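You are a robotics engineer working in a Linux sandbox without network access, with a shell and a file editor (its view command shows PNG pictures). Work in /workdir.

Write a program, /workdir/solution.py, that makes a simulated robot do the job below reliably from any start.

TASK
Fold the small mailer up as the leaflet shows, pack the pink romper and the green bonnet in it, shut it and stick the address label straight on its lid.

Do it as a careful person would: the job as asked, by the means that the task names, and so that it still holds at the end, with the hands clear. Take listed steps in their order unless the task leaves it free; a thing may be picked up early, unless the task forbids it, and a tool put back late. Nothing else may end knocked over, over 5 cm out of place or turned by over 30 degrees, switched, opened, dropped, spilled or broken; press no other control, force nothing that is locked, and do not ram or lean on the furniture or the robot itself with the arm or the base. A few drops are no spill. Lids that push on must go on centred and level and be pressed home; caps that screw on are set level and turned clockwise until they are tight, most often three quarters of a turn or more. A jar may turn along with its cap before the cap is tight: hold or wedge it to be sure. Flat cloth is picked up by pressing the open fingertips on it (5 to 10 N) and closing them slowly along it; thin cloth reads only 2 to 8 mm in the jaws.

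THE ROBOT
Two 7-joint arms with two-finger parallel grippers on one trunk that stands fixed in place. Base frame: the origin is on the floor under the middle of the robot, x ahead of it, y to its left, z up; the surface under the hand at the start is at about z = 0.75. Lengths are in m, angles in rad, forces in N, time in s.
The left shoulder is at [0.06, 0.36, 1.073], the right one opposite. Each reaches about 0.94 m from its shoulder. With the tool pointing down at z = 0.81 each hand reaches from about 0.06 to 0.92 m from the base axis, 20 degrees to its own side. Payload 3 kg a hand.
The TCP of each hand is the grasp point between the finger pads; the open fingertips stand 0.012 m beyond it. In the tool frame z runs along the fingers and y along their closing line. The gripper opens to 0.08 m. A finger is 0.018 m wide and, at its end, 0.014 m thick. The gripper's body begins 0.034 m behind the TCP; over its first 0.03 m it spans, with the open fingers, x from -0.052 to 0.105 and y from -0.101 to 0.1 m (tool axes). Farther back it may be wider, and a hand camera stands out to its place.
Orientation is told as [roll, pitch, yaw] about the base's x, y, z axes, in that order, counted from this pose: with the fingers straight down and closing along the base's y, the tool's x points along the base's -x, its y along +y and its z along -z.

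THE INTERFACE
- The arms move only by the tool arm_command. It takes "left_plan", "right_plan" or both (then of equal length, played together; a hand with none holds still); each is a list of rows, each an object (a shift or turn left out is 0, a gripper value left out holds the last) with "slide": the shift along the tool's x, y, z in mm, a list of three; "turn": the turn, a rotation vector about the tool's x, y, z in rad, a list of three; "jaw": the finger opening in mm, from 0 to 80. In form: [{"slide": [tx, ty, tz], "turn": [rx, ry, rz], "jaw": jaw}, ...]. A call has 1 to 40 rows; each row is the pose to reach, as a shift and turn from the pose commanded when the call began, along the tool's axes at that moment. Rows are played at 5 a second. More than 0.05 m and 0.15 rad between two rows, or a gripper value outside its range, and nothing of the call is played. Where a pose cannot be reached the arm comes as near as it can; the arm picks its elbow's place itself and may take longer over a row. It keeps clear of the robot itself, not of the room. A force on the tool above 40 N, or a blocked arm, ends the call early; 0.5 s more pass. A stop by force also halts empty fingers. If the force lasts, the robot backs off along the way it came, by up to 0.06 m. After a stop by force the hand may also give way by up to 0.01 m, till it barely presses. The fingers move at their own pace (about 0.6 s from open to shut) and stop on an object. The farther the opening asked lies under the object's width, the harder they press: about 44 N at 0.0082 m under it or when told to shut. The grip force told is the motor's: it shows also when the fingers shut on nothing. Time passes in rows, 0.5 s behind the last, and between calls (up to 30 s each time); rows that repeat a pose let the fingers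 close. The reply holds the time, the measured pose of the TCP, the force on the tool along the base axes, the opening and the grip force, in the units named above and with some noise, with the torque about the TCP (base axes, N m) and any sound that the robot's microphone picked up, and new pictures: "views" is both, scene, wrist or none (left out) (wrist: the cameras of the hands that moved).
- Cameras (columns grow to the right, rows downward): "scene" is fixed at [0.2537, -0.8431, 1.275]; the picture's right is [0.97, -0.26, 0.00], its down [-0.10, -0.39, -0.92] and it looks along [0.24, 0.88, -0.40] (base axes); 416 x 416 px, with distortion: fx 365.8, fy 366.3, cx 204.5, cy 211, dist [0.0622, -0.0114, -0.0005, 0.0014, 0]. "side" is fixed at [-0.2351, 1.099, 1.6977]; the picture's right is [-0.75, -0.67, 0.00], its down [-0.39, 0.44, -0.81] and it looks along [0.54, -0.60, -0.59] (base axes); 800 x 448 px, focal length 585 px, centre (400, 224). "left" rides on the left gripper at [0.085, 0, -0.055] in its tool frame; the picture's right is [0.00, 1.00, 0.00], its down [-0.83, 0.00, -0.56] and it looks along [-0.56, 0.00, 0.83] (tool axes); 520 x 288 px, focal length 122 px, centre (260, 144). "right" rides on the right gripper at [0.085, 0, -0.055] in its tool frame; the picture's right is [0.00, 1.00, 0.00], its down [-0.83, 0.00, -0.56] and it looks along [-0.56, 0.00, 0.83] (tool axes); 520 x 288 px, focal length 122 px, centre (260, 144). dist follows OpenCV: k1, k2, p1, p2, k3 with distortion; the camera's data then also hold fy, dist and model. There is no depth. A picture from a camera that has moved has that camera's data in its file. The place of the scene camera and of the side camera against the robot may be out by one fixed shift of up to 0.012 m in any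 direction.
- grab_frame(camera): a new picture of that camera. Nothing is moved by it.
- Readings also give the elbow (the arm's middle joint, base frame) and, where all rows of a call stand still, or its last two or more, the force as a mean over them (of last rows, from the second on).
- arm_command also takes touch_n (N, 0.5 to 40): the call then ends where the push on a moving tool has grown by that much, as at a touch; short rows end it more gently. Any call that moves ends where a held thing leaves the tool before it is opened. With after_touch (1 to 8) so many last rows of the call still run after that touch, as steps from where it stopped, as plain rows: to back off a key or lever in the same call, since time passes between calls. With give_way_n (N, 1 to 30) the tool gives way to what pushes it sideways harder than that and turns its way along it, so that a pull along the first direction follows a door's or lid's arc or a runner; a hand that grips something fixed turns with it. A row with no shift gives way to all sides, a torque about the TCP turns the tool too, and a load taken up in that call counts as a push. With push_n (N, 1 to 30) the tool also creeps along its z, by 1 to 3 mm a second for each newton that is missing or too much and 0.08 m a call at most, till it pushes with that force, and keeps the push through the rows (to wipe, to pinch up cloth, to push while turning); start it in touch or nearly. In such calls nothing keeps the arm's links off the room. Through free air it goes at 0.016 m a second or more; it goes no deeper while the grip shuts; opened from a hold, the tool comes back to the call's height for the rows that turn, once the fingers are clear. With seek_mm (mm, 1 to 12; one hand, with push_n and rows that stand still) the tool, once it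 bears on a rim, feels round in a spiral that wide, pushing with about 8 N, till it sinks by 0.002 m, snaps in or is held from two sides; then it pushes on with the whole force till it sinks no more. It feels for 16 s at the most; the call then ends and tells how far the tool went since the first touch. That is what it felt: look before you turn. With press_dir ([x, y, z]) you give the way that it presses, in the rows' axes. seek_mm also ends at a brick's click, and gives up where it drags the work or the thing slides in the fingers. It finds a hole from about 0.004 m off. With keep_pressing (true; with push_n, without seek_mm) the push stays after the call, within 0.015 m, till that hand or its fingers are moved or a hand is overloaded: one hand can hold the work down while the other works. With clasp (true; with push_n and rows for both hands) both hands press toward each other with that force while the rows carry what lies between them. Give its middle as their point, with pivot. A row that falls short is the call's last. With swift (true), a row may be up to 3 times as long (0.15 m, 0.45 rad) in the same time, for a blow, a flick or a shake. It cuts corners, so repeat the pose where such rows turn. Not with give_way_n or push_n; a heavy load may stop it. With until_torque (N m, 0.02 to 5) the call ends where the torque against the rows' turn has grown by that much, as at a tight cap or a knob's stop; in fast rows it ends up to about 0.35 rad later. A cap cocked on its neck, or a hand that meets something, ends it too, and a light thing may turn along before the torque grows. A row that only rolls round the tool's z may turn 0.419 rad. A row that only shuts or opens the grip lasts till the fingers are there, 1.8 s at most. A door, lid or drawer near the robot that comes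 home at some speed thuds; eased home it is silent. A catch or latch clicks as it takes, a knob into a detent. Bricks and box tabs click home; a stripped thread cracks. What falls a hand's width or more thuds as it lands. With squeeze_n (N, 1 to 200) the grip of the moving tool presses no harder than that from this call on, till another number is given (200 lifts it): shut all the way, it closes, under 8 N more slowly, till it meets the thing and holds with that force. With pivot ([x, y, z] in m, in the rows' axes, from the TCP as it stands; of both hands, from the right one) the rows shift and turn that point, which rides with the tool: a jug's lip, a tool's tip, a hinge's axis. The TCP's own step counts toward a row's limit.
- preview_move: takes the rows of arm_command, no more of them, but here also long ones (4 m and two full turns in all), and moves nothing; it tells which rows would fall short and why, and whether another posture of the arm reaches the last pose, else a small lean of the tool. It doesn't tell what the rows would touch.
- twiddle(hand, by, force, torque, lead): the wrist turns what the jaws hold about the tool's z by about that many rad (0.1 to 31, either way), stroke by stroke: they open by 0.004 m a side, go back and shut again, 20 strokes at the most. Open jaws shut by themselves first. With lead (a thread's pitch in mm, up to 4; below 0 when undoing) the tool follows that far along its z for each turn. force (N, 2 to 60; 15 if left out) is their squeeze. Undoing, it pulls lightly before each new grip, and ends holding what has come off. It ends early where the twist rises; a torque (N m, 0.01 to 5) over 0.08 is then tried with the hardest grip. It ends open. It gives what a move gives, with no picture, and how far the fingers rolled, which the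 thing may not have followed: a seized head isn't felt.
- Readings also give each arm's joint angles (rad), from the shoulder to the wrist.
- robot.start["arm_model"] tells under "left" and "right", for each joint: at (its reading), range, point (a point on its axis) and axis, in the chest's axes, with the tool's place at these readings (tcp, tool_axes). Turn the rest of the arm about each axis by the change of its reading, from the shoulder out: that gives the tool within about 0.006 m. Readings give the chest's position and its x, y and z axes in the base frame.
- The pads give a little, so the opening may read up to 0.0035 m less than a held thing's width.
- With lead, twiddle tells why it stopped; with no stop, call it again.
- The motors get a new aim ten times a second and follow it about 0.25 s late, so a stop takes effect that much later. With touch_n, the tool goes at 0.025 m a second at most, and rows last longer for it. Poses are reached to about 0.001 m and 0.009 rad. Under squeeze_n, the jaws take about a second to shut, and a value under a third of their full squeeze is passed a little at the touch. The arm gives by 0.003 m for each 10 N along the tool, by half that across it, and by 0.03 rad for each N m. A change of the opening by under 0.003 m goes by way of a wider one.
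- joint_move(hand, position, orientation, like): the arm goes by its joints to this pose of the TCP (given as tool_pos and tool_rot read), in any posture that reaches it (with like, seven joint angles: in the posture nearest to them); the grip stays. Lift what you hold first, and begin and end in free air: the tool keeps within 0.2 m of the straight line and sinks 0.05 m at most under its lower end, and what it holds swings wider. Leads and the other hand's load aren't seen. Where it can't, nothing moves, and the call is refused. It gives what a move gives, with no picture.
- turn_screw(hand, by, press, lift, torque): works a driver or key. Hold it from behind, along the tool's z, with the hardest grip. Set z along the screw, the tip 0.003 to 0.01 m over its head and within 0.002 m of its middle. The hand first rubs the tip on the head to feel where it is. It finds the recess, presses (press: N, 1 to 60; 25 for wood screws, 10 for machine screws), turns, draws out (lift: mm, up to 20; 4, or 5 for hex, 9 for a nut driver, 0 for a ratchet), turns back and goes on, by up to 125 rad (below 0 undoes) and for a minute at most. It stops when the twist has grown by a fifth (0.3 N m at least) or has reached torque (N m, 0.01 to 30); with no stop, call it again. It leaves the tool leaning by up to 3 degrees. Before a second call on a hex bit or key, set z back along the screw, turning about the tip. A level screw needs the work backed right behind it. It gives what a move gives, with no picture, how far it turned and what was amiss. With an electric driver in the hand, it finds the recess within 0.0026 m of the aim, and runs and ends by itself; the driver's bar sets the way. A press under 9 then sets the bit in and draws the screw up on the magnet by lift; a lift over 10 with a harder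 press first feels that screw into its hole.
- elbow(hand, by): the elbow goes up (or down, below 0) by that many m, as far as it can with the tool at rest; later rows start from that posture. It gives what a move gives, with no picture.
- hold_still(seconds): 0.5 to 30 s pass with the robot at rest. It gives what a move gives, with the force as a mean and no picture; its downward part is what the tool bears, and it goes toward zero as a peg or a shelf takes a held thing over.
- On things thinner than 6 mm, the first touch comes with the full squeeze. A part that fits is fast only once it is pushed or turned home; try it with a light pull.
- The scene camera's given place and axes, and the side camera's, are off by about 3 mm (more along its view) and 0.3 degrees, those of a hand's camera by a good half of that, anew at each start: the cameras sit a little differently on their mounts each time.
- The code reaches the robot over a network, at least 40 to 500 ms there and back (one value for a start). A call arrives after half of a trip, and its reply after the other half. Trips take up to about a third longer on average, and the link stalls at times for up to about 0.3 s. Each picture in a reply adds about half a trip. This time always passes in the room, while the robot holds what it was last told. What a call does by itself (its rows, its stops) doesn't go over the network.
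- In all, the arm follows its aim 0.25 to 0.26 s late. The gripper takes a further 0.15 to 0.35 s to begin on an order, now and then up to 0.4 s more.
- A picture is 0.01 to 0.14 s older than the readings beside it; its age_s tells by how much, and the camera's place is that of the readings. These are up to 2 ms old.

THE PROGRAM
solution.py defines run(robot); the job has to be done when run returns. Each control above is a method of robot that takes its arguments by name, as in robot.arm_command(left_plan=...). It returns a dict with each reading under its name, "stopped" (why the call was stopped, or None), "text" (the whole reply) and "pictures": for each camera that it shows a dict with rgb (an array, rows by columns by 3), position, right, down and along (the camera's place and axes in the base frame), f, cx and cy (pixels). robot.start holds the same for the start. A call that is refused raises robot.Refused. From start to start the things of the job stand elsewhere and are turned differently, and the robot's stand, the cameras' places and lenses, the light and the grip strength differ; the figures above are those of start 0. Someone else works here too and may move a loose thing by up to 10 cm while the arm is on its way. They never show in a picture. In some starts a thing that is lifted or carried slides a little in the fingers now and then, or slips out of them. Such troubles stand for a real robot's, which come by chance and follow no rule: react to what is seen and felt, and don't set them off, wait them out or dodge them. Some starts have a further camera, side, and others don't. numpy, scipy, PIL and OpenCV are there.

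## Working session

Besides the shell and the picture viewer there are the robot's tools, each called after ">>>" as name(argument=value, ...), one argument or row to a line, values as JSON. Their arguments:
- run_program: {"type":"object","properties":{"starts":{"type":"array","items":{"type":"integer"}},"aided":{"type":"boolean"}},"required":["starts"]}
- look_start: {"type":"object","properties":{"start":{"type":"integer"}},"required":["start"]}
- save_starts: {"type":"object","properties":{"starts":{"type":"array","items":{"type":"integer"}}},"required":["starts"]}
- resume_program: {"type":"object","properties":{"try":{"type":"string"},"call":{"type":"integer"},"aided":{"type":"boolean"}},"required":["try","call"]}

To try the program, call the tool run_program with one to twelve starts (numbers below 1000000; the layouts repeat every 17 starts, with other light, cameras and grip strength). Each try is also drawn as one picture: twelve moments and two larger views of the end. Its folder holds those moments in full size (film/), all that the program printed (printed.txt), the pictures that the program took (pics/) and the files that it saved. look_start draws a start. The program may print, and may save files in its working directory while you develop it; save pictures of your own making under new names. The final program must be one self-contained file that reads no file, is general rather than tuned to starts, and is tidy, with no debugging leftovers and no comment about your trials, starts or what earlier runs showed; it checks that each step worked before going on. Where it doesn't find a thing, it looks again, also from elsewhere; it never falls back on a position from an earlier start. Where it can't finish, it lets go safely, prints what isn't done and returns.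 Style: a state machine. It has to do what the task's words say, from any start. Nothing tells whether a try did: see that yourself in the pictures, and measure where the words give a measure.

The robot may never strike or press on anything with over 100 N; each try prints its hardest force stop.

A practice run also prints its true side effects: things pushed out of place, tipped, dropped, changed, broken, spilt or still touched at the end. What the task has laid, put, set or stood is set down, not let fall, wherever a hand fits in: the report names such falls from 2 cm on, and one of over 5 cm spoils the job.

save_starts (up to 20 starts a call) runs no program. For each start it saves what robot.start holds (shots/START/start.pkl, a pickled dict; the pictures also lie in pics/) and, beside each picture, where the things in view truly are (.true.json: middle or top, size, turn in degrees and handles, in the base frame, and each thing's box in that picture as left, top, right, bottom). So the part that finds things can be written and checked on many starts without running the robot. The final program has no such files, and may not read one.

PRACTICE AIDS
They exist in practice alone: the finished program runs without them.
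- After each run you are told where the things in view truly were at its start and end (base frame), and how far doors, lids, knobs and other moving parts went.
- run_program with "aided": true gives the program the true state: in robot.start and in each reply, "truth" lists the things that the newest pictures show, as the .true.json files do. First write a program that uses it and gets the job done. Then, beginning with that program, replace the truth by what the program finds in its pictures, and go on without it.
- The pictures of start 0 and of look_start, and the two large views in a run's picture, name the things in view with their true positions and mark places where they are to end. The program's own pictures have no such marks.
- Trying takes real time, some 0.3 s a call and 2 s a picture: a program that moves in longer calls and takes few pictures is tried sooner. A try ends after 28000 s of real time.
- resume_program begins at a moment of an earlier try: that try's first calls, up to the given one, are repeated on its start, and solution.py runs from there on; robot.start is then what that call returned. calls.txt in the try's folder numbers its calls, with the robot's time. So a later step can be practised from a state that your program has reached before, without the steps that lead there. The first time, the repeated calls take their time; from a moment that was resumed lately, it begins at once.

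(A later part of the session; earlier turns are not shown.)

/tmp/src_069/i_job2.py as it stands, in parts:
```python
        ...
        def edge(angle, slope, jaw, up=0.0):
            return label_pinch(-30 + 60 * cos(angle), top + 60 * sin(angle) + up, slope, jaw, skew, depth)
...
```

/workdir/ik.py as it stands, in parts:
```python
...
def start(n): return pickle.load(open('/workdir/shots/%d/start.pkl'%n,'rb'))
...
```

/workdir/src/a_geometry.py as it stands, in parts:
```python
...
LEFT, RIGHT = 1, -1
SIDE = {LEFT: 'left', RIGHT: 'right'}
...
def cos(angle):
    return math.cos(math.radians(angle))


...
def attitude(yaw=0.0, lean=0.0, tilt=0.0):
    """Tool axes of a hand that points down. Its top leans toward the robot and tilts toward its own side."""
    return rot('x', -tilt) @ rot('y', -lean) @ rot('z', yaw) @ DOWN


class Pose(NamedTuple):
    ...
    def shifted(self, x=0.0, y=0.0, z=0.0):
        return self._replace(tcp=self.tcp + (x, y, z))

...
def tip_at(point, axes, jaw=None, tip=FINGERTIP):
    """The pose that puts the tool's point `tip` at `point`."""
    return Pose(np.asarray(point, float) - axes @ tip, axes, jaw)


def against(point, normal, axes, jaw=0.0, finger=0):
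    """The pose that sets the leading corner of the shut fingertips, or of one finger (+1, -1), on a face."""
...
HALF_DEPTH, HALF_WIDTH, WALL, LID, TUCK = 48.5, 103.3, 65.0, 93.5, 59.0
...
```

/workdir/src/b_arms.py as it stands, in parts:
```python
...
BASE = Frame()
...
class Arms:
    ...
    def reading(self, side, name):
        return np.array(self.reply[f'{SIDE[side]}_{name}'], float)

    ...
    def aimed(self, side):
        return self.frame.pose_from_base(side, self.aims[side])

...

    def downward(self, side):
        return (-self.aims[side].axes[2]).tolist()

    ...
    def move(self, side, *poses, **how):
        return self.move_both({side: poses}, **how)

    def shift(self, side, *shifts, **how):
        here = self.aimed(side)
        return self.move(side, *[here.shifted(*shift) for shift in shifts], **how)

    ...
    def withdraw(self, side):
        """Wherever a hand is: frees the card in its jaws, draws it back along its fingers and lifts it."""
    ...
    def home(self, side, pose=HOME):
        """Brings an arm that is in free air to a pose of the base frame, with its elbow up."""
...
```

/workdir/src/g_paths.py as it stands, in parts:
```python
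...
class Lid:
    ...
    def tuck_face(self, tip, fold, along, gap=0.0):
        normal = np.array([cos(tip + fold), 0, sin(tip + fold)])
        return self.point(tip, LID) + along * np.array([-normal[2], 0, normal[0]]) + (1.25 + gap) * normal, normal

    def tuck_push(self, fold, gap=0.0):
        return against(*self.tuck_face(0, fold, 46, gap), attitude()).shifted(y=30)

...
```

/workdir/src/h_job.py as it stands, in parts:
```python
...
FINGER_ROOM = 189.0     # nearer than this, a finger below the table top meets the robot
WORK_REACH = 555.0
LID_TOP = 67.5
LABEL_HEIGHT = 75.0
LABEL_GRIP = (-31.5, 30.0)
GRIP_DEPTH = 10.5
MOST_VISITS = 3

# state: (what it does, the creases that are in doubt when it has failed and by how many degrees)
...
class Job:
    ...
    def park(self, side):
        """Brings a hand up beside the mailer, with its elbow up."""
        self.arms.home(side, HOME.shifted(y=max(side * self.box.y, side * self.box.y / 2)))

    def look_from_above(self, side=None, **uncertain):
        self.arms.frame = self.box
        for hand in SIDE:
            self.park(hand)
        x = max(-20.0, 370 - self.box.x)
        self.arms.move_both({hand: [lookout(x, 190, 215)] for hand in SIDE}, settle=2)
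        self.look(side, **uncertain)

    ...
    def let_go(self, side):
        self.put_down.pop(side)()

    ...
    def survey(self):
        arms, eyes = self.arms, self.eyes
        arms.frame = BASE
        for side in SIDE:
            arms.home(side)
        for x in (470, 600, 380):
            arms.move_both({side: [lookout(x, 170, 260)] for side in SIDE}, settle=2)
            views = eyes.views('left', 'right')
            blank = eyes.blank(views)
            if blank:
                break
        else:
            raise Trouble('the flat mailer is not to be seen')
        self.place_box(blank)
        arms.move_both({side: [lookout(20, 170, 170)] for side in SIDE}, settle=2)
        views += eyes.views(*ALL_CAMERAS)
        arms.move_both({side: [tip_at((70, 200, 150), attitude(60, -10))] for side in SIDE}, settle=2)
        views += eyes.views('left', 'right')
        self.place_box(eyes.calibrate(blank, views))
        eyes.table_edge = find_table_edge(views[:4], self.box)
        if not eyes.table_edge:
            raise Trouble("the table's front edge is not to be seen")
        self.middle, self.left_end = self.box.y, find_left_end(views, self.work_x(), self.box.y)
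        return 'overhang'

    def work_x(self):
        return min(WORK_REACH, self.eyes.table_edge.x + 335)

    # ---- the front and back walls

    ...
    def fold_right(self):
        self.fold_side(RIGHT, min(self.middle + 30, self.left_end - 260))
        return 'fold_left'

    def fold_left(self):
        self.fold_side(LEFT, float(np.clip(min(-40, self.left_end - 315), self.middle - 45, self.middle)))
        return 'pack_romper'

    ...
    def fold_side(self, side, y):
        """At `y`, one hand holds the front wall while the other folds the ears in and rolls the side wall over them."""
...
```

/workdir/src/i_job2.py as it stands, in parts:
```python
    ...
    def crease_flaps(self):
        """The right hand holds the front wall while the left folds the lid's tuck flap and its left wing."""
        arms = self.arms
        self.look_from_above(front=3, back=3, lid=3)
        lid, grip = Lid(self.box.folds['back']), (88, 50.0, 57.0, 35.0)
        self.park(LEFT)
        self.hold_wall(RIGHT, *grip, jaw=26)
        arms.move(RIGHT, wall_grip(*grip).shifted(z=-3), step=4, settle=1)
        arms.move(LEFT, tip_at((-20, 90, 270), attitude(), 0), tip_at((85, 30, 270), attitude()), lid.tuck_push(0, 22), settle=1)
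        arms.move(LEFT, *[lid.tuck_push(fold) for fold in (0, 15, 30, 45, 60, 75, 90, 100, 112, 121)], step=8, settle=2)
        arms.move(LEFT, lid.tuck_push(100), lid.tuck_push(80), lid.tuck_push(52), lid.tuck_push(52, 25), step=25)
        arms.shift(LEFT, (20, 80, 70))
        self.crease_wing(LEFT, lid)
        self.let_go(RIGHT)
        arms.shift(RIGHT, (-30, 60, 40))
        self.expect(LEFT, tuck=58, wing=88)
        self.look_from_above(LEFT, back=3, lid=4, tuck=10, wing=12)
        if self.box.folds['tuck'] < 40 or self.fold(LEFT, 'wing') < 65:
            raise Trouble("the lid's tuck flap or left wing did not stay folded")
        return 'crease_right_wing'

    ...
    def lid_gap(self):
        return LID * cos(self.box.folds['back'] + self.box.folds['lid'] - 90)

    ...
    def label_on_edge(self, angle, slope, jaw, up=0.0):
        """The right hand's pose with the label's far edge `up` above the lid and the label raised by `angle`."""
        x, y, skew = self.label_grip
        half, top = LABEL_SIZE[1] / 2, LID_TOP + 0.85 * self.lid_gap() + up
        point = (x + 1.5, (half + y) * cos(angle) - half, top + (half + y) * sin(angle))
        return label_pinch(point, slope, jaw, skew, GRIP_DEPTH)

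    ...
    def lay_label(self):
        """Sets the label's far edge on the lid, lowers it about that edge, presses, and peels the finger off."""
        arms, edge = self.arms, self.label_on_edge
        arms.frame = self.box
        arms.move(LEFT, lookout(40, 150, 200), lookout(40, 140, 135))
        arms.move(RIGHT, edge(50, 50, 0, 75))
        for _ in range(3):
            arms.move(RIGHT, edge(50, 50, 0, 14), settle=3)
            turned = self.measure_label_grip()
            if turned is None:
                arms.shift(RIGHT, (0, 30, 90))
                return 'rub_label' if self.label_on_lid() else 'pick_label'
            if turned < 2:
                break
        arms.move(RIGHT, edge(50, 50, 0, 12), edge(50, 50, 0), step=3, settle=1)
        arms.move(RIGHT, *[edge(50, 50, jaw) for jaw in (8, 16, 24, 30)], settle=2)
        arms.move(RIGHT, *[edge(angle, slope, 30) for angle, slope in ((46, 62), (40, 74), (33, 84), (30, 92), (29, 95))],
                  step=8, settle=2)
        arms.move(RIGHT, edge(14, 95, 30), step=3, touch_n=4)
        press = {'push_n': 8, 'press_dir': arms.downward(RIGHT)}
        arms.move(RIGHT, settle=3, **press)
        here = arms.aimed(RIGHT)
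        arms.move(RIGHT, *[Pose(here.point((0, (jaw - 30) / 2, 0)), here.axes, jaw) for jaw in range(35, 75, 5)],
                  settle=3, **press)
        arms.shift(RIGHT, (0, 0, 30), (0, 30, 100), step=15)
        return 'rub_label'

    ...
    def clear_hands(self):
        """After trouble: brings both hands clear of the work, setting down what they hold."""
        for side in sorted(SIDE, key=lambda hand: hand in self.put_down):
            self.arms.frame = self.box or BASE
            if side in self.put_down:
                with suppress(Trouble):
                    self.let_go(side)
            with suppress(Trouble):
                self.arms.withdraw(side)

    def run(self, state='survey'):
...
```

```bash
cd /workdir && cat dev/looks.py dev/score.py dev/harness.py build.py tr.sh; cat dev/pc.py; ls; ls -d 070* tries* 2>/dev/null
```

```text
"""rebuild the views of a recorded look with the current sources"""
import pickle, glob, json, cv2, numpy as np, types, sys
S = types.ModuleType('S'); sys.modules['S'] = S
src = '\n'.join(open(f).read() for f in sorted(glob.glob('/workdir/src/*.py')))
exec(compile(src, 'src', 'exec'), S.__dict__)
def picture(f):
    c = json.load(open(f[:-4] + '.json')); c['rgb'] = cv2.imread(f)[:, :, ::-1].copy(); return c
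def load(run):
    d = '/workdir/runs/%s/' % run
    L = pickle.load(open(d + 'looks.pkl', 'rb'))
    F = [f for f in sorted(glob.glob(d + 'pics/*.png')) if '/000_' not in f]
    calls = [int(l.split()[0].rstrip(':.')) for l in open(d + 'calls.txt') if 'grab_frame' in l]
    calls = calls[len(calls) - len(F):]
    pic = dict(zip(calls, F))
    for e in L: e['files'] = [pic.get(v[0]) for v in e['views']]
    return L
def views(e):
    return [S.View(c, picture(f), m.copy(), [S.Pose(*h) for h in hands], edge and S.Frame(*edge[:3])) for (n, c, hands, m, edge), f in zip(e['views'], e['files'])]
import sys,glob,os; sys.path.insert(0,'/workdir/dev')
from ov import *
import collections
def cases(pattern, states=None):
    out=[]
    for d in sorted(glob.glob('/workdir/runs/'+pattern)):
        for k,e in enumerate(load(os.path.basename(d))):
            if e['kind']=='mailer' and e['truth'] and e['got'] and (not states or e['state'] in states): out.append((os.path.basename(d),k,e,views(e),true(e)))
    return out
def score(C,fit,verbose=False):
    by=collections.defaultdict(list)
    for run,k,e,V,t in C:
        m=fit(e,V); fe={n:m.folds[n]-t.folds[n] for n in e['folds']}
        key=e['state']+':'+'+'.join(''.join(w[:2] for w in n.split()) for n in e['folds'])
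        by[key].append([m.x-t.x,m.y-t.y,m.yaw-t.yaw,*fe.values()])
    for key,v in by.items():
        v=np.array(v); print('%-42s n%-2d mean %s max %s'%(key,len(v),' '.join('%5.1f'%x for x in v.mean(0)),' '.join('%4.1f'%x for x in abs(v).max(0))))
def refit(e,V): return S.fit_edges(S.Mailer(*e['got']),V,{**S.SETTLED,**e['folds']})[0]


# ======================================================================================= development harness
import json, pickle, sys, time, traceback
TRUE_NAME = {'small mailer': 'floor', 'front wall': 'front', 'back wall': 'back', 'lid': 'lid', 'tuck flap': 'tuck'}
for _s in ('left', 'right'):
    for _a, _b in (('front ear', 'front ear'), ('back ear', 'back ear'), ('lid wing', 'wing'), ('outer wall', 'outer'), ('wall top', 'top'), ('inner wall', 'inner')):
        TRUE_NAME[_s + ' ' + _a] = _s + ' ' + _b
_ab = lambda n: ''.join(w[0] for w in n.split()) if ' ' in n else {'lid': 'LID'}.get(n, n[:2])
def note(s): open('trace.txt', 'a').write(s + '\n')
def truth_of(r): return {t['name'].replace('small mailer ', ''): t for t in r.get('truth') or []}

def true_mailer(T, like):
    m = like.copy()
    for n, t in T.items():
        if n in TRUE_NAME and 'now' in t: m.folds[TRUE_NAME[n]] = t['now']
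    if 'yaw' in T.get('small mailer', {}): m.folds['floor'] = T['small mailer']['tilt']; m.yaw = (T['small mailer']['yaw'] + 180) % 180 - 90
    for _ in range(2):
        P = Mailer(0, 0, m.yaw, m.folds).panel_places(); A, W = [], []
        for n, t in T.items():
            k = TRUE_NAME.get(n)
            if k in ('floor', 'front', 'back', 'left outer', 'right outer') or (k and 'ear' not in k and 'wing' not in k and abs(m.folds[PANELS[k][0]]) < 1 and abs(m.folds[PANELS[PANELS[k][0]][0] or 'floor']) < 1 and m.folds['floor'] < 1 and m.folds['back'] < 1):
                h = PANELS[k][1]; A.append((P[k][0] @ (*h, 1.25) + P[k][1])[:2]); W.append(np.array(t.get('pivot', t['centre'])[:2]) * 1000)
        if not A: return m
        A, W = np.array(A), np.array(W); a, w = A - A.mean(0), W - W.mean(0)
        m.x, m.y = W.mean(0) - A.mean(0)
        if len(A) > 2: m.yaw += math.degrees(math.atan2((a[:, 0] * w[:, 1] - a[:, 1] * w[:, 0]).sum(), (a * w).sum()))
    return m

def folds_text(T):
    s = ' '.join('%s%.0f' % (_ab(TRUE_NAME[n]), t['now']) for n, t in sorted(T.items(), key=lambda p: TRUE_NAME.get(p[0], '')) if n in TRUE_NAME and 'now' in t and abs(t['now']) > 0.6)
    if 'yaw' in T.get('small mailer', {}):
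        m = T['small mailer']; s += ' box(%.0f %.0f %.0f) y%.0f t%d' % (*(np.array(m['centre']) * 1000 - (0, 0, 751)), (m['yaw'] + 180) % 180 - 90, m['tilt'])
    return s

class Proxy:
    def __init__(self, robot, calls):
        self._robot, self.start, self.Refused, self.calls, self.job = robot, robot.start, robot.Refused, calls, None
        self.T = {}; self.said = self.state = ''
    def __getattr__(self, name):
        f = getattr(self._robot, name)
        def call(**kw):
            where = []; fr = sys._getframe(1)
            while fr:
                if isinstance(fr.f_locals.get('self'), Job): where.append('%s:%d' % (fr.f_code.co_name, fr.f_lineno))
                fr = fr.f_back
            try: r = f(**kw)
            except self.Refused as e:
                note('   REFUSED %s %s' % (name, e)); raise
            self.calls += 1
            self.T = truth_of(r)
            if name == 'grab_frame': self.frames.append((self.calls, kw['camera'], self.T)); return r
            s = '%d t%.0f %s %s' % (self.calls, r.get('t', 0), where[0] if where else '', '' if name == 'arm_command' else name)
            if name == 'preview_move': note(s + ' ' + r['text'][:200].replace('\n', ' ')); return r
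            F = self.job.arms.frame
            open('joints.txt', 'a').write('%d %s %s %s %s\n' % (self.calls, r['left_joint angles'], r['left_elbow'], r['right_joint angles'], r['right_elbow']))
            for side, h in SIDE.items():
                R = Rotation.from_euler('xyz', r[h + '_tool_rot']).as_matrix() @ DOWN
                p = F.from_base(np.array(r[h + '_tool_pos']) * 1000 + R @ FINGERTIP); force = np.array(r[h + '_wrist_force']) @ F.axes
                if h + '_plan' in kw or kw.get('hand') == h or np.linalg.norm(force) > 2:
                    s += ' %s(%.1f %.1f %.1f)F(%.0f %.0f %.0f)w%.1f' % (h[0].upper() if h + '_plan' in kw else h[0], *p, *force, r[h + '_width'] * 1000)
            if r['stopped']: s += ' STOP ' + r['stopped'][:150]
            for l in r['text'].split('\n'):
                if 'heard' in l or 'out of reach' in l: s += ' | ' + l[:220]
            ft = folds_text(self.T); t = self.T.get('address label')
            if t and 'label' in self.state: ft += ' lab(%.0f %.0f %.0f) y%.0f t%s' % (*(np.array(t['centre']) * 1000 - (0, 0, 750)), t.get('yaw', 999) + 90, t.get('tilt'))
            if ft != self.said: s += '  [' + ft + ']'; self.said = ft
            note(s)
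            return r
        return call

def plain(m): return m and (m.x, m.y, m.yaw, dict(getattr(m, 'folds', {})))

class DevEyes(Eyes):
    log = []
    def views(self, *cameras):
        self.robot.frames = []
        hands = [tuple(self.arms.measured(side).opened(self.arms.width(side))) for side in SIDE]
        views = super().views(*cameras)
        self.T = {}
        for v, (n, c, T) in zip(views, self.robot.frames):
            v.rec = (n, c, hands, v.mount.copy(), plain(self.table_edge)); self.T.update(T)
        self.last_views = views
        return views
    def record(self, kind, views, **kw):
        self.log.append(dict(kind=kind, state=self.robot.state, views=[v.rec for v in views], truth=self.T, **kw)); pickle.dump(self.log, open('looks.pkl', 'wb'))
    def calibrate(self, blank, views):
        got = super().calibrate(blank, views); self.record('calibrate', views, got=plain(got))
        if self.T:
            t = true_mailer(self.T, got); note('   CAL err %.1f %.1f %.1f' % (got.x - t.x, got.y - t.y, got.yaw - t.yaw))
        return got
    def mailer(self, expected, views, folds, *more, **kw):
        t0 = time.process_time()
        try: got = super().mailer(expected, views, folds, *more, **kw)
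        except Trouble as e:
            got = None; error = e
        self.record('mailer', views, expected=plain(expected), folds=folds, got=plain(got), more=(more, kw))
        s = '   LOOK %d %.1fs' % (views[0].rec[0], time.process_time() - t0)
        if not self.T:
            if not got: raise error
            note(s + ' (%.1f %.1f %.1f) mis %.3f ' % (got.x, got.y, got.yaw, mismatch(got, views)) + ' '.join('%s%.0f' % (_ab(n), got.folds[n]) for n in folds)); return got
        t = true_mailer(self.T, expected); bad = not got
        if got:
            e = (*(got.origin - t.origin)[:2], got.yaw - t.yaw); fe = {n: got.folds[n] - t.folds[n] for n in folds}
            s += ' err(%.1f %.1f %.1f) mis %.3f/%.3f ' % (*e, mismatch(got, views), mismatch(t, views)) + ' '.join('%s%+.0f' % (_ab(n), v) for n, v in fe.items())
            bad = math.hypot(*e[:2]) > 3.5 or abs(e[2]) > 1.5 or any(abs(v) > (5 if n in ('front', 'back', 'lid', 'floor') else 10) for n, v in fe.items())
        note(s + (' FALLBACK' if bad and FALL else '') + '  true(%.1f %.1f %.1f) %s' % (t.x, t.y, t.yaw, folds_text(self.T)))
        if bad and FALL: return Mailer(t.x, t.y, t.yaw, {**expected.folds, **{n: t.folds[n] for n in folds}})
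        if not got: raise error
        return got
    def garment(self, colour, near, span):
        got = super().garment(colour, near, span); self.record('garment', self.last_views, colour=colour, near=plain(near), span=span, got=got and plain(got[0]))
        t = self.T.get({'pink': 'pink romper', 'green': 'green bonnet'}[colour])
        note('   GARMENT %s got %s true %s' % (colour, got and np.round(plain(got[0])[:3]), t and (t['centre'], t.get('yaw', 90) - 90, t.get('tilt'))))
        return got
    def packed(self, colour, box):
        got = super().packed(colour, box); self.record('packed', self.last_views, colour=colour, box=plain(box), got=got)
        note('   PACKED %s %.0f %s' % (colour, got, [(np.round(box.from_base(np.array(t['centre']) * 1000)).tolist(), t.get('yaw', 90) - 90, t.get('tilt'), t.get('foot_top_z')) for n, t in self.T.items() if n in ('pink romper', 'green bonnet')]))
        return got
    def said(self, plane, got, **kw):
        self.record('label', self.last_views, plane=(plane.origin, plane.axes), got=got, **kw)
        t = self.T.get('address label')
        note('   LABEL got %s true %s' % (got and np.round(got, 1), t and (np.round((np.array(t['centre']) * 1000 - plane.origin) @ plane.axes, 1).tolist(), round(t.get('yaw', 999) + 90 - heading(*plane.axes[:2, 0]), 1), t.get('tilt'))))
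    def label(self, camera, near, span, turn, height):
        got = super().label(camera, near, span, turn, height)
        self.said(near, got and (*near.from_base(got.origin)[:2], got.yaw - near.yaw), span=span, turn=turn, height=height)
        return got
    def held_label(self, camera, plane):
        got = super().held_label(camera, plane); self.said(plane, got, span=18, turn=24, height=0)
        return got

def snapshot(job):
    keep = {k: v for k, v in vars(job).items() if k not in ('arms', 'eyes', 'box', 'put_down') and isinstance(v, (int, float, str, bool, dict, list, tuple))}
    return json.loads(json.dumps(dict(box=plain(job.box), mounts={c: m.tolist() for c, m in job.eyes.mounts.items()}, edge=plain(job.eyes.table_edge),
                jaws=[job.arms.aims[s].jaw for s in SIDE], keep=keep), default=float))

def run(robot):
    R = None
    if robot.start['t'] > 0:
        here = np.r_[robot.start['left_tool_pos'], robot.start['right_tool_pos']]
        R = min(RESUMES, key=lambda r: abs(r['t'] - robot.start['t']) * 0.001 + np.linalg.norm(here - r['at']))
    proxy = Proxy(robot, R['call'] if R else 0)
    job = proxy.job = Job(proxy); job.eyes = DevEyes(proxy, job.arms)
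    if R:
        job.place_box(Mailer(*R['box'])); job.eyes.table_edge = Frame(*R['edge'][:3]); vars(job).update(R['keep'])
        for c, m in R['mounts'].items(): job.eyes.mounts[c][:] = m
        for s, j in zip(SIDE, R['jaws']): job.arms.aims[s] = job.arms.aims[s].opened(j)
    saved, clock = [], time.time()
    class Done(BaseException): pass
    def wrap(name):
        f = getattr(job, name)
        def state():
            proxy.state = name; r = job.arms.reply
            note('== %s call %d t=%.0f wall %.0f' % (name, proxy.calls, r['t'], time.time() - clock))
            if job.box:
                saved.append(dict(snapshot(job), state=name, call=proxy.calls, t=r['t'], at=list(r['left_tool_pos']) + list(r['right_tool_pos']))); json.dump(saved, open('states.json', 'w'))
            if name == STOP_AT: raise Done
            try: return f()
            except Trouble as e:
                note('!! TROUBLE ' + str(e)); print('TROUBLE', name, proxy.calls, str(e)[:140])
                if not RECOVER: job.eyes.views(*ALL_CAMERAS); note('   ' + folds_text(job.eyes.T)); raise Done
                raise
        setattr(job, name, state)
    for name in STATE_NAMES: wrap(name)
    try: job.run(R['state']) if R else job.run()
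    except Done: pass
    except Exception: note(traceback.format_exc()); print(traceback.format_exc()[-400:])
    print('END', proxy.state, 't=%.0f wall=%.0f' % (job.arms.reply['t'], time.time() - clock))
"""build.py [final] [stop=STATE] [fall=0] [recover=1] [resume=RUN:STATE[:k],...] [extra=file]"""
import sys, glob, json, re
opt = dict(a.split('=') if '=' in a else (a, 1) for a in sys.argv[1:])
parts = [open(f).read().strip('\n') for f in sorted(glob.glob('/workdir/src/*.py'))]
src = parts[0]
for p in parts[1:]: src += ('\n\n' if p.startswith(' ') else '\n\n\n') + p
src += '\n'
if 'final' not in opt:
    R = []
    for spec in filter(None, opt.get('resume', '').split(',')):
        run, state, *k = spec.split(':'); d, = glob.glob('/workdir/runs/%s*/states.json' % run if '_' not in run else '/workdir/runs/%s/states.json' % run)
        s = [s for s in json.load(open(d)) if s['state'] == state][int(k[0]) if k else 0]; R.append(s); print(d.split('/')[-2], state, 'call', s['call'], 't', s['t'])
    names = sorted(set(re.findall(r"return '([a-z_]+)'", src[src.index('class Job'):])) | {'survey'})
    names = [n for n in names if 'def %s(self)' % n in src]
    src += open('/workdir/dev/harness.py').read() + '\nRESUMES = %r\nSTOP_AT = %r\nFALL = %s\nRECOVER = %s\nSTATE_NAMES = %r\n' % (R, opt.get('stop'), opt.get('fall', 1), opt.get('recover', 0), names)
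    if 'extra' in opt: src += open(opt['extra']).read()
open('/workdir/solution.py', 'w').write(src)
compile(src, 'solution.py', 'exec')
#!/bin/bash
# tr.sh RUN FROM [TO]: compact trace
sed -n "/$2/,/${3:-NEVER}/p" runs/$1/trace.txt | sed -E 's/ (lbe|lfe|rbe|rfe|li|lo|lt|ri|ro|rt)-?[0-9]+\b//g; s/: the force on the tool changed by as much as was asked[^[]*/ touch /; s/F\((-?[01]) (-?[01]) (-?[01])\)//g; s/look_from_above/lfa/' | grep -v "lfa.*joint_move" | cut -c1-${W:-200}
import sys; sys.path.insert(0,'/workdir/dev')
import audit, numpy as np
from looks import S
poly_d=audit.g['poly_d']
def pan(pose,jaw,folds,lim=20,only=None,side=1):
    M=S.Mailer(0,0,0,folds); out={}
    for n,q in audit.hand_pts(jaw,side).items():
        W=q@pose.axes.T+pose.tcp+(0,0,750)
        for pn,(R,t) in M.panel_places().items():
            if only and not any(o in pn for o in only): continue
            L=(W-t)@R; dz=np.maximum(0,abs(L[:,2]-1.25)-1.25); m=dz<lim
            if m.any():
                d=np.hypot(poly_d(L[m,:2],S.PANELS[pn][3]),dz[m]).min()
                if d<lim: out[n+'/'+pn]=d
    return ' '.join('%s:%.0f'%(k.replace(' ','_'),d) for k,d in sorted(out.items(),key=lambda p:p[1]))
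def mir(p): return S.BASE.pose_to_base(-1,p).shifted(z=-750)
BOX=dict(front=88,back=87,**{'%s %s'%(s,k):v for s in('left','right') for k,v in(('outer',90),('top',88),('inner',92),('front ear',90),('back ear',90))})
def hh(l,jl,r,jr):
    A,B=audit.pts((l.tcp,l.axes,jl)),audit.pts((r.tcp,r.axes,jr),-1); d,i=audit.cKDTree(B[0]).query(A[0]); k=d.argmin(); return '%.0f %s %s'%(d[k],A[1][k],B[1][i[k]])
build.py
clear.py
dev
ik.py
mock.py
mont.py
pics
runs
shots
solution.py
src
start0
t1.py
t10.py
t11.py
t12.py
t13.py
t14.py
t15.py
t16.py
t17.py
t18.py
t19.py
t2.py
t20.py
t21.py
t22.py
t23.py
t24.py
t25.py
t26.py
t27.py
t28.py
t3.py
t4.py
t5.py
t6.py
t7.py
t8.py
t9.py
tr.sh
v
vis.py
```

```bash
cd /workdir && W=170 ./tr.sh 070_start30 "== lay_label" "== rub_label"; echo; W=170 ./tr.sh 070_start27 "== lay_label" "== rub_label"; for s in 21 33 18 29; do echo $s; W=170 ./tr.sh 070_start$s "== lay_label" "== rub_label" | grep -A3 "LABEL" | tail -3; done
```

```text
== lay_label call 331 t=847 wall 1743
332 t849 lay_label:1619  L(41.6 141.4 133.1)F(0 -1 -2)w0.4  [ba90 fr83 lw89 LID91 tu88 box(551 -31 0) y2 t0 lab(527 -366 162) y5 t54]
333 t851 lay_label:1620  R(-32.9 -2.5 181.3)w0.1  [fr83 lw89 LID91 rw89 tu88 box(551 -31 0) y2 t0 lab(547 -27 168) y4 t53]
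334 t853 lay_label:1622  R(-29.5 -2.7 121.0)w0.1  [ba90 fr83 lw89 LID91 rw89 tu88 box(551 -31 0) y2 t0 lab(550 -27 108) y4 t53]
   LABEL got [-0.8 -4.8  0.5] true ([0.5, -4.8, -1.0], 1.7, 53)
336 t856 lay_label:1629  R(-30.9 0.8 102.1)w0.1  [ba90 fr83 lw89 LID91 rw89 tu88 box(551 -31 0) y2 t0 lab(549 -22 91) y3 t50]
337 t858 lay_label:1630  R(-30.1 11.9 111.9)w29.8  [ba90 fr83 lw89 LID91 rw89 tu88 box(551 -31 0) y2 t0 lab(550 -22 92) y3 t48]
338 t861 lay_label:1631  R(-31.0 -4.3 83.0)w29.8  [ba90 fr83 lw89 LID91 rw89 tu88 box(551 -31 0) y2 t0 lab(550 -41 83) y1 t26]
339 t862 lay_label:1633  R(-31.9 -9.8 69.7)w29.8  [ba90 fr83 lw89 LID91 rw89 tu88 box(551 -31 0) y2 t0 lab(550 -47 77) y-1 t1]
340 t864 lay_label:1635  R(-31.4 -8.7 68.0)F(-2 -0 8)w29.9  [ba90 fr83 lw89 LID92 rw89 tu89 box(551 -30 0) y2 t0 lab(550 -46 76) y-1 t2]
341 t867 lay_label:1637  R(-30.5 -26.8 68.2)F(-0 2 7)w70.1  [ba90 fr83 LID93 rw89 tu86 box(551 -27 0) y2 t0 lab(551 -43 66) y-1 t3]
342 t870 lay_label:1639  R(-31.9 -58.0 163.8)w69.7  [lbe89 lw89 LID93 rw89 box(551 -27 0) y2 t0 lab(551 -43 66) y-1 t3]
== rub_label call 342 t=870 wall 1779

== lay_label call 362 t=878 wall 1778
363 t880 lay_label:1619  L(41.9 137.7 132.9)w0.2
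364 t883 lay_label:1620  R(-29.8 -1.8 167.1)w0.3  [ba91 fr88 lw89 LID92 tu87 box(542 41 0) y0 t0 lab(544 48 152) y0 t55]
365 t885 lay_label:1622  R(-30.6 -1.6 105.2)w0.3  [ba91 fr88 lw89 LID92 rw89 tu88 box(542 41 0) y0 t0 lab(543 50 92) y-1 t52]
   LABEL got [ 1.4 -2.2  0. ] true ([1.8, -3.4, 0.0], -0.8, 52)
367 t887 lay_label:1629  R(-31.4 -0.6 91.2)F(-0 -1 4)w0.3  [ba91 fr88 lw89 LID92 rw89 tu88 box(542 41 0) y0 t0 lab(543 55 84) y0 t33]
368 t889 lay_label:1630  R(-32.1 10.5 99.9)w29.7  [ba91 fr88 lw89 LID92 rw89 tu88 box(542 41 0) y0 t0 lab(542 57 83) y-1 t35]
369 t892 lay_label:1631  R(-31.5 -6.7 69.6)w29.7  [ba91 fr88 lw89 LID92 rw89 tu88 box(542 41 0) y0 t0 lab(543 47 75) y-2 t16]
370 t894 lay_label:1633  R(-31.3 -7.7 67.5)F(0 0 2)w29.7 STOP stopped in row 4 (right hand) touch [ba91 fr88 lw89 LID92 rw89 tu87 box(542 41 0) y0 t0 lab(543 45 71) y-1 t
371 t895 lay_label:1635  R(-31.2 -6.9 66.6)F(1 -1 8)w29.8  [ba91 fr88 lw89 LID92 rw89 tu87 box(542 41 0) y0 t0 lab(543 45 72) y-1 t3]
372 t898 lay_label:1637  R(-31.5 -24.7 68.0)F(-0 3 8)w70.6  [ba90 fr88 LID93 rw89 tu87 box(542 47 0) y-1 t0 lab(544 52 66) y-1 t3]
373 t901 lay_label:1639  R(-31.8 -56.5 165.5)w70.4  [lbe89 lw89 LID92 rw89 box(542 46 0) y-1 t0 lab(544 51 66) y-1 t3]
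== rub_label call 373 t=901 wall 1824
21
368 t829 lay_label:1629  R(-30.3 0.3 100.2)w0.3  [ba91 fr85 lw89 LID92 rw90 tu88 box(532 -36 0) y7 t0 lab(531 -24 89) y6 t48]
369 t830 lay_label:1630  R(-31.5 11.2 109.9)w29.4  [ba91 fr85 lw89 LID92 tu88 box(532 -36 0) y7 t0 lab(530 -24 89) y7 t48]
370 t833 lay_label:1631  R(-30.5 -4.8 81.1)w29.4  [ba91 fr85 lw89 LID92 rw90 tu88 box(532 -36 0) y7 t0 lab(531 -27 81) y7 t29]
33
336 t878 lay_label:1629  R(-32.2 1.6 101.9)w0.2  [ba91 fr88 lw89 LID92 rw91 tu88 box(560 -56 0) y1 t0 lab(559 -44 91) y2 t51]
337 t881 lay_label:1630  R(-31.0 12.7 110.6)w29.6  [ba91 fr88 lw89 LID92 tu88 box(560 -56 0) y1 t0 lab(560 -42 91) y3 t49]
338 t884 lay_label:1631  R(-31.5 -3.9 82.1)w29.6  [ba91 fr88 lw89 LID92 rw91 tu88 box(560 -56 0) y1 t0 lab(560 -45 83) y1 t33]
18
362 t824 lay_label:1629  R(-29.4 -1.0 100.7)w0.2  [ba91 fr87 lw89 LID92 rw92 tu88 box(539 10 0) y4 t0 lab(538 23 89) y5 t47]
363 t826 lay_label:1630  R(-29.4 10.5 110.9)w30.2  [ba91 fr87 lw89 LID92 rw92 tu88 box(539 10 0) y4 t0 lab(538 22 89) y5 t47]
364 t829 lay_label:1631  R(-29.2 -7.3 81.2)w30.2  [ba91 fr87 lw89 LID92 rw92 tu88 box(539 10 0) y4 t0 lab(539 16 81) y2 t29]
29
372 t961 lay_label:1629  R(-29.8 0.9 101.5)w0.5  [ba91 fr87 lw89 LID92 rw90 tu88 box(533 -11 0) y6 t0 lab(534 3 90) y8 t48]
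373 t964 lay_label:1630  R(-29.4 12.1 110.5)w29.8  [ba91 fr87 lw89 LID92 tu88 box(533 -11 0) y6 t0 lab(534 3 90) y7 t48]
374 t966 lay_label:1631  R(-30.1 -5.9 81.6)w29.8  [ba91 fr87 lw89 LID92 rw90 tu88 box(533 -11 0) y6 t0 lab(537 -19 81) y5 t26]
```

```bash
cd /workdir && for d in runs/06[5-9]* runs/070*; do awk '/== /{st=$2} /LOOK/ && (st=="shut"||st=="rub_label"||st=="lay_label"){print FILENAME, st, $0}' $d/trace.txt | sed -E 's/ (lbe|lfe|rbe|rfe|li|lo|lt|ri|ro|rt)-?[0-9]+\b//g; s/runs\///; s/\/trace.txt//; s/ +/ /g; s/true\([^)]*\)//; s/box.*//' ; done | cut -c1-150; ls runs/070_start27/pics | tail -12
```

```text
068_start9 shut LOOK 334 0.7s err(1.0 1.8 0.1) mis 0.006/0.009 fr+1 ba+6 LID-5 FALLBACK  fr88 lw94 LID92 rw94 tu88 
068_start9 rub_label LOOK 363 0.5s err(-2.0 0.6 0.6) mis 0.011/0.011 LID+2  fr88 lw94 LID92 rw94 tu87 
068_start9 rub_label LOOK 389 0.4s err(-2.1 0.7 0.8) mis 0.008/0.010 LID+3  fr88 lw94 LID93 rw94 tu87 
069_start3 shut LOOK 315 0.4s err(-2.4 4.3 -0.1) mis 0.000/0.013 fr-2 LID-0  lw89 rw94 
069_start3 rub_label LOOK 344 0.3s err(-2.4 3.4 -0.4) mis 0.000/0.001 LID-2  lw89 rw94 
070_start18 shut LOOK 342 0.6s err(-2.7 1.0 -0.1) mis 0.003/0.003 fr+4 LID+2  lw89 rw92 
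070_start18 rub_label LOOK 372 0.6s err(-2.1 0.7 0.1) mis 0.004/0.004 LID-0  lw89 rw92 
070_start18 rub_label LOOK 398 0.4s err(-1.2 0.8 0.0) mis 0.004/0.004 LID-0  lw89 rw92 
070_start21 shut LOOK 346 0.6s err(-2.6 0.8 -0.7) mis 0.001/0.001 fr+1 LID+0  lw89 rw90 
070_start21 rub_label LOOK 378 0.5s err(-2.1 0.3 -0.2) mis 0.000/0.000 LID+0  lw89 rw90 
070_start21 rub_label LOOK 404 0.6s err(-1.7 0.4 -0.6) mis 0.001/0.001 LID-0  lw89 rw90 
070_start27 shut LOOK 347 0.4s err(-0.5 1.3 0.0) mis 0.000/0.000 fr+3 LID+9  lw89 rw89 
070_start27 rub_label LOOK 377 0.5s err(-0.9 0.9 -0.1) mis 0.000/0.000 LID-0  lw89 rw89 
070_start27 rub_label LOOK 403 0.7s err(0.8 1.1 -0.4) mis 0.000/0.000 LID+0  lw89 rw89 
070_start29 shut LOOK 350 0.4s err(-1.8 1.4 0.7) mis 0.000/0.000 fr+3 LID+0  lw89 rw90 
070_start29 rub_label LOOK 382 0.4s err(-1.7 1.5 0.1) mis 0.001/0.001 LID-0  lw89 rw90 
070_start29 rub_label LOOK 408 0.5s err(-0.9 1.7 0.1) mis 0.001/0.000 LID-0  lw89 rw90 
070_start30 shut LOOK 316 0.7s err(-2.9 -1.3 0.2) mis 0.008/0.026 fr-2 LID-2  lw89 rw89 
070_start30 rub_label LOOK 346 0.5s err(-2.9 -0.6 0.3) mis 0.012/0.016 LID-0  lw89 rw89 
070_start30 rub_label LOOK 372 0.5s err(-2.5 -1.2 0.1) mis 0.010/0.015 LID-1  lw89 rw89 
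070_start33 shut LOOK 314 0.5s err(-2.6 2.3 -0.3) mis 0.004/0.004 fr+3 LID-1  lw89 LID92 rw91 
070_start33 rub_label LOOK 346 0.6s err(-2.4 2.2 -0.1) mis 0.004/0.005 LID-1  lw89 LID92 rw91 
070_start33 rub_label LOOK 372 0.4s err(-1.6 2.2 -0.3) mis 0.004/0.005 LID-1  lw89 LID92 rw91 
416_scene.json
416_scene.png
417_left.json
417_left.png
440_left.json
440_left.png
441_right.json
441_right.png
442_scene.json
442_scene.png
443_left.json
443_left.pngawk: fatal: cannot open file `runs/066_start0/trace.txt' for reading: No such file or directory
```

```bash
cd /workdir && python3 - <<'E'
import re
def sub(f,a,b,n=1):
    s=open('src/'+f).read(); assert s.count(a)>=1,(f,a); assert n==0 or s.count(a)==n,(f,a,s.count(a)); open('src/'+f,'w').write(s.replace(a,b))
sub('b_arms.py','''    def downward(self, side):''','''    def inmost_first(self):
        return sorted(SIDE, key=lambda side: side * self.reading(side, 'tool_pos')[1])

    def downward(self, side):''')
sub('h_job.py','''        for hand in SIDE:
            self.park(hand)''','''        for hand in self.arms.inmost_first():
            self.park(hand)''')
sub('h_job.py','''        for side in SIDE:
            arms.home(side)''','''        for side in arms.inmost_first():
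            arms.home(side)''')
sub('h_job.py','WORK_REACH = 555.0\n','WORK_X = 555.0          # where both arms have room to fold the sides\n')
sub('h_job.py','''
    def work_x(self):
        return min(WORK_REACH, self.eyes.table_edge.x + 335)
''','')
sub('h_job.py','self.work_x()','WORK_X',2)
sub('h_job.py','min(self.middle + 30, self.left_end - 260))','min(self.middle + 30, self.left_end - 260, 85))')
sub('h_job.py','''        self.fold_side(LEFT, float(np.clip(min(-40, self.left_end - 315), self.middle - 45, self.middle)))''',
'''        y = float(np.clip(min(-40, self.left_end - 315), self.middle - 45, self.middle))
        self.fold_side(LEFT, max(y, -100))''')
sub('g_paths.py','''against(*self.tuck_face(0, fold, 46, gap), attitude()).shifted(y=30)''','''against(*self.tuck_face(0, fold, 46, gap), attitude(-90, 0, 5)).shifted(y=30)''')
sub('i_job2.py','''        arms.move(LEFT, tip_at((-20, 90, 270), attitude(), 0), tip_at((85, 30, 270), attitude()), lid.tuck_push(0, 22), settle=1)
''','''        start = lid.tuck_push(0, 22)
        arms.move(LEFT, tip_at((-20, 90, 270), start.axes, 0), start.shifted(z=65), start, settle=1)
''')
sub('i_job2.py','''        arms.shift(LEFT, (20, 80, 70))
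''','''        arms.move(LEFT, arms.aimed(LEFT).shifted(5, 25, 30), tip_at((30, 130, 270), attitude()))
''')
sub('i_job2.py','''        return LID * cos(self.box.folds['back'] + self.box.folds['lid'] - 90)''','''        return max(0.0, LID * cos(self.box.folds['back'] + self.box.folds['lid'] - 90))''')
sub('i_job2.py','''LABEL_SIZE[1] / 2, LID_TOP + 0.85 * self.lid_gap() + up''','''LABEL_SIZE[1] / 2, LID_TOP - LABEL_BITE + up''')
sub('h_job.py','GRIP_DEPTH = 10.5\n','''GRIP_DEPTH = 10.5
LABEL_BITE = 5.0        # the label's edge is aimed so far below the lid, to be sure that it sticks
''')
sub('i_job2.py','edge(50, 50, 0, 14), settle=3','edge(50, 50, 0, 19), settle=3')
sub('i_job2.py','edge(50, 50, 0, 12), edge(50, 50, 0)','edge(50, 50, 0, 15), edge(50, 50, 0)')
sub('i_job2.py','''        for side in sorted(SIDE, key=lambda hand: hand in self.put_down):
            self.arms.frame = self.box or BASE
            if side in self.put_down:
                with suppress(Trouble):
                    self.let_go(side)
            with suppress(Trouble):
                self.arms.withdraw(side)
''','''        free, holding = [side for side in SIDE if side not in self.put_down], list(self.put_down)
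        for side in free + holding + free:
            self.arms.frame = self.box or BASE
            if side in self.put_down:
                with suppress(Trouble):
                    self.let_go(side)
            with suppress(Trouble):
                self.arms.withdraw(side)
''')
E
W=220 ./tr.sh 070_start20 "== fold_left" | cut -c1-220 | tail -42; sed -n 1,200p dev/audit.py | head -80
```

```text
305 t728 lfa:1047  L(-21.1 187.9 215.4)w0.0 R(-20.3 -191.0 214.5)w0.2  [lbe89 LID1 rw-1 tu28 box(524 -98 0) y8 t0]
   LOOK 306 1.2s err(-0.4 -0.9 -0.2) mis 0.000/0.052 LID+3 tu-3 lw+1  true(524.3 -97.7 8.1) LID1 rw-1 tu28 box(524 -98 0) y8 t0
== crease_flaps call 308 t=728 wall 1450
309 t734 park:1040 joint_move l(32.4 267.4 258.1)w0.0  [lt87 LID1 rw-1 tu28 box(524 -98 0) y8 t0]
310 t735 park:1040 joint_move r(-33.7 -216.9 257.8)w0.2  [lo90 LID1 rw-1 tu28 box(524 -98 0) y8 t0]
311 t738 lfa:1047  L(-20.3 189.3 215.6)w0.0 R(-20.1 -189.9 214.9)w0.2  [lfe89 rw-1 tu28 box(524 -98 0) y8 t0]
   LOOK 312 1.4s err(-0.8 1.1 -0.2) mis 0.000/0.000 fr+1 ba-0 LID+0  true(524.3 -97.7 8.1) rw-1 tu28 box(524 -98 0) y8 t0
315 t742 park:1040 joint_move l(33.0 266.6 257.9)w0.0  [fr88 LID1 rw-1 tu28 box(524 -98 0) y8 t0]
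316 t747 hold_wall:1053  R(-50.3 -85.1 79.8)w26.1  [ba88 fr88 LID1 rw-1 tu28 box(524 -98 0) y8 t0]
317 t748 hold_wall:1054  R(-49.4 -65.9 50.6)w26.1  [ba88 fr88 LID1 rw-1 tu28 box(525 -98 0) y8 t0]
318 t750 hold_wall:1055  R(-49.1 -66.0 50.9)w2.7  [ba88 fr88 rw-1 tu28 box(524 -98 1) y8 t0]
319 t751 hold_wall:1056  R(-50.6 -65.9 50.7)w2.7  [ba88 fr88 rw-1 tu28 box(523 -98 1) y8 t0]
320 t752 crease_flaps:1479  R(-50.3 -65.9 50.6)F(1 0 6)w2.7
321 t756 crease_flaps:1480  L(84.4 30.0 207.3)w0.0 r(-50.1 -66.0 50.7)F(-0 1 5)w2.7  [ba88 fr88 rw-1 tu28 box(523 -98 1) y8 t0]
322 t759 crease_flaps:1481  L(18.2 29.3 181.9)F(-0 -1 5)w0.0 r(-50.6 -66.0 50.7)F(-3 -0 6)w2.7 | left hand out of reach, approached as far as the arm can: row 13 (row 13: the arm would meet the other arm; short by 0.007 
!! TROUBLE a hand could not reach its place
323 t760 clear_hands:1677  L(18.1 29.3 181.9)F(0 0 5)w0.0 r(-50.6 -66.0 50.7)F(-2 1 6)w2.7 | left hand out of reach, approached as far as the arm can: row 1 (row 1: the arm would meet the other arm; short by 0.014 m and 
324 t762 let_go_wall:1065  l(18.0 29.4 181.4)F(-1 -1 4)w0.0 R(-49.9 -64.9 48.6)w21.8  [ba87 fr88 LID8 rw-1 tu56 box(524 -98 0) y8 t0]
325 t764 let_go_wall:1066  l(18.0 29.3 181.3)F(-0 -0 3)w0.0 R(-69.7 -135.4 149.0)w21.8  [ba87 LID9 rw-1 tu54 box(524 -98 0) y9 t0]
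326 t766 clear_hands:1677  l(18.1 29.3 181.3)F(0 0 5)w0.0 R(-69.8 -161.3 230.0)w21.8  [ba87 fr88 LID9 rw-1 tu54 box(524 -98 0) y9 t0]
327 t768 park:1040 joint_move l(32.7 266.2 257.6)w0.0  [lbe89 LID1 rw-1 tu31 box(498 -53 0) y12 t0]
328 t772 park:1040 joint_move r(-33.5 -217.7 257.3)w21.8  [lbe89 LID1 rw-1 tu31 box(498 -53 0) y12 t0]
329 t774 lfa:1047  L(-18.5 189.2 216.7)w0.0 R(-20.2 -189.4 215.0)w0.0
   LOOK 330 1.2s err(-0.2 0.9 -0.0) mis 0.000/0.008 LID+1 tu-0 lw+0  true(498.0 -52.7 11.7) LID1 rw-1 tu31 box(498 -53 0) y12 t0
== crease_flaps call 332 t=774 wall 1557
333 t779 park:1040 joint_move l(70.7 236.7 257.6)w0.0  [lbe89 LID1 rw-1 tu31 box(498 -53 0) y12 t0]
334 t781 park:1040 joint_move r(-22.9 -220.1 258.3)w0.0
335 t783 lfa:1047  L(-17.1 189.6 214.9)w0.0 R(-20.1 -190.1 214.7)w0.0  [lfe89 rw-1 tu31 box(498 -53 0) y12 t0]
   LOOK 336 0.6s err(-1.1 0.8 0.1) mis 0.000/0.000 fr+1 ba+0 LID-1  true(498.0 -52.7 11.7) rw-1 tu31 box(498 -53 0) y12 t0
339 t787 park:1040 joint_move l(72.7 236.0 257.9)w0.0  [fr88 LID1 rw-1 tu31 box(498 -53 0) y12 t0]
340 t791 hold_wall:1053  R(-48.7 -85.4 78.7)w26.1  [ba87 fr88 LID1 rw-1 tu31 box(498 -53 0) y12 t0]
341 t793 hold_wall:1054  R(-48.4 -64.7 49.7)w26.1  [ba87 fr88 LID1 rw-1 tu31 box(498 -53 0) y12 t0]
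342 t794 hold_wall:1055  R(-49.0 -65.1 50.5)w2.7  [ba87 fr88 LID1 rw-1 tu31 box(498 -53 1) y12 t0]
343 t796 hold_wall:1056  R(-49.7 -65.1 50.2)w2.9  [ba87 fr88 LID1 rw-1 tu31 box(497 -53 1) y12 t0]
344 t797 crease_flaps:1479  R(-49.5 -65.2 49.8)F(-1 -0 5)w2.9  [ba87 fr88 LID1 rw-1 tu31 box(498 -53 0) y12 t0]
345 t800 crease_flaps:1480  L(85.8 28.5 205.6)w0.0 r(-49.3 -65.2 49.8)F(-1 0 5)w2.9  [ba87 fr88 LID1 rw-1 tu31 box(498 -53 1) y12 t0]
346 t803 crease_flaps:1481  L(21.9 29.4 183.1)F(1 1 3)w0.0 r(-49.6 -65.2 49.7)F(-2 0 6)w3.0 | left hand out of reach, approached as far as the arm can: row 12 (row 12: the arm would meet the other arm; short by 0.004 m a
!! TROUBLE a hand could not reach its place
347 t804 clear_hands:1677  L(22.0 29.5 185.5)F(3 -1 1)w0.0 r(-49.9 -65.3 49.7)F(-3 -1 6)w3.0 | left hand out of reach, approached as far as the arm can: row 1 (row 1: the arm would meet the other arm; short by 0.011 m an
348 t806 let_go_wall:1065  l(21.4 29.1 185.8)F(-0 -0 3)w0.0 R(-50.5 -65.0 48.9)w21.9  [ba87 fr88 LID8 rw-1 tu47 box(498 -53 0) y12 t0]
349 t808 let_go_wall:1066  l(21.6 29.3 185.7)F(1 0 2)w0.0 R(-68.5 -137.4 149.0)w21.9  [ba88 LID8 rw-1 tu45 box(498 -53 0) y13 t0]
350 t810 clear_hands:1677  l(21.6 29.3 185.6)F(0 0 2)w0.0 R(-69.7 -160.7 229.1)w21.9  [ba88 fr88 LID8 rw-1 tu44 box(498 -53 0) y13 t0]
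"""replays the mock run and reports hand-hand and hand-obstacle clearances"""
import sys, os, re, numpy as np, importlib.util
sys.path.insert(0,'/workdir/dev'); import obst
from scipy.spatial import cKDTree
from scipy.spatial.transform import Rotation as Rot
g={}; exec(open('/workdir/clear.py').read(),g); hand_pts=g['hand_pts']
def record(n, patch=None):
    src=open('/workdir/mock.py').read().replace("S.run(Robot())","")
    sys.argv=['mock',str(n)]; M={}; exec(src,M); S=M['S']; R=M['Robot'](); log=[]
    O=obst.things(n)
    def garment(view,colour,near,span):
        t=O.get({'pink':'pink romper','green':'green bonnet'}[colour]) or O.get('pink romper') or O['green bonnet']; return S.Frame(t['centre'][0]*1000,t['centre'][1]*1000,t['yaw']-90)
    S.find_garment=garment
    L=O['address label']
    def label(view,plane,span,turn,height=0.0):
        if abs(height-75)<.1:
            p=plane.from_base(np.array(L['centre'])*1000); return (p[0],p[1],(L['yaw']+180)%180-90-plane.yaw)
        return (0.,0.,0.)
    S.find_label=label
    def where():
        fr=sys._getframe(2); w=[]
        while fr:
            if isinstance(fr.f_locals.get('self'),S.Job): w.append('%s:%d'%(fr.f_code.co_name,fr.f_lineno)); job=fr.f_locals['self']
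            fr=fr.f_back
        return w[0]+'<'+w[-2].split(':')[0], job.box and job.box.copy()
    ac,jm=R.arm_command,R.joint_move
    def arm_command(**kw):
        w=where(); P=dict(R.p); W=dict(R.w)
        for k in range(max(len(kw.get(h+'_plan',())) for h in P)):
            row={}
            for h in P:
                p,A=P[h]
                if h+'_plan' in kw:
                    r=kw[h+'_plan'][k]; W[h]=r.get('jaw',W[h]); p,A=p+A@r['slide']/1000,A@Rot.from_rotvec(r['turn']).as_matrix()
                row[h]=(p*1000,A,W[h])
            log.append((w,row))
        return ac(**kw)
    def joint_move(**kw):
        w=where(); P=dict(R.p); r=jm(**kw)
        for s in np.linspace(0,1,12):
            log.append((w,{h:(1000*(P[h][0]*(1-s)+R.p[h][0]*s),P[h][1]@Rot.from_rotvec(s*Rot.from_matrix(P[h][1].T@R.p[h][1]).as_rotvec()).as_matrix(),R.w[h]) for h in P}))
        return r
    R.arm_command,R.joint_move=arm_command,joint_move
    S.run(R); return S,log
_c={}
def pts(pose,side=1):
    j=round(pose[2]/4)*4,side
    if j not in _c:
        d=hand_pts(*j); _c[j]=(np.vstack([q[::2] for q in d.values()]),np.concatenate([[k]*len(q[::2]) for k,q in d.items()]))
    return _c[j][0]@pose[1].T+pose[0],_c[j][1]
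def audit(n,hands=True,lim=22):
    S,log=record(n); O=obst.obstacles(n); H={}; B={}; last=None
    for (w,box),row in log:
        key=tuple(np.round(np.r_[row['left'][0],row['right'][0],row['left'][1][0],row['right'][1][0]],1))
        if key==last: continue
        last=key; P={h:pts(row[h],1 if h=='left' else -1) for h in row}
        if hands and np.linalg.norm(row['left'][0]-row['right'][0])<420:
            d,i=cKDTree(P['right'][0]).query(P['left'][0],distance_upper_bound=lim)
            if np.isfinite(d).any():
                k=d.argmin()
                if d[k]<H.get(w,(99,))[0]: H[w]=(d[k],P['left'][1][k],P['right'][1][i[k]])
        for h in P:
            for name,t in O.items():
                if ('pack' in w and name in('pink romper','green bonnet')) or ('label' in w and 'feeder' in name) or (name in('pink romper','green bonnet') and re.search('crease_[fr]|shut|label',w)): continue
                c=np.array([*t['centre'][:2],np.mean(t['foot_top_z'])])*1000; half=np.array([*t['size'][:2],np.ptp(t['foot_top_z'])])*500
                if np.linalg.norm(row[h][0]-c)>520: continue
                d=np.linalg.norm(np.maximum(0,abs((P[h][0]-c)@S.rot('z',t.get('yaw',0)))-half),axis=1); k=d.argmin()
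                if d[k]<min(lim-7,B.get((w,name),(99,))[0]): B[w,name]=(d[k],h[0],P[h][1][k])
    for w,v in H.items(): print('  hands',w,'%.0f'%v[0],*v[1:])
    for w,v in B.items(): print('  ',*w,'%.0f'%v[0],*v[1:])
if __name__=='__main__':
    args=sys.argv[1:]
    for i,n in enumerate(args): print('layout',n); audit(int(n),hands=i==0)
```

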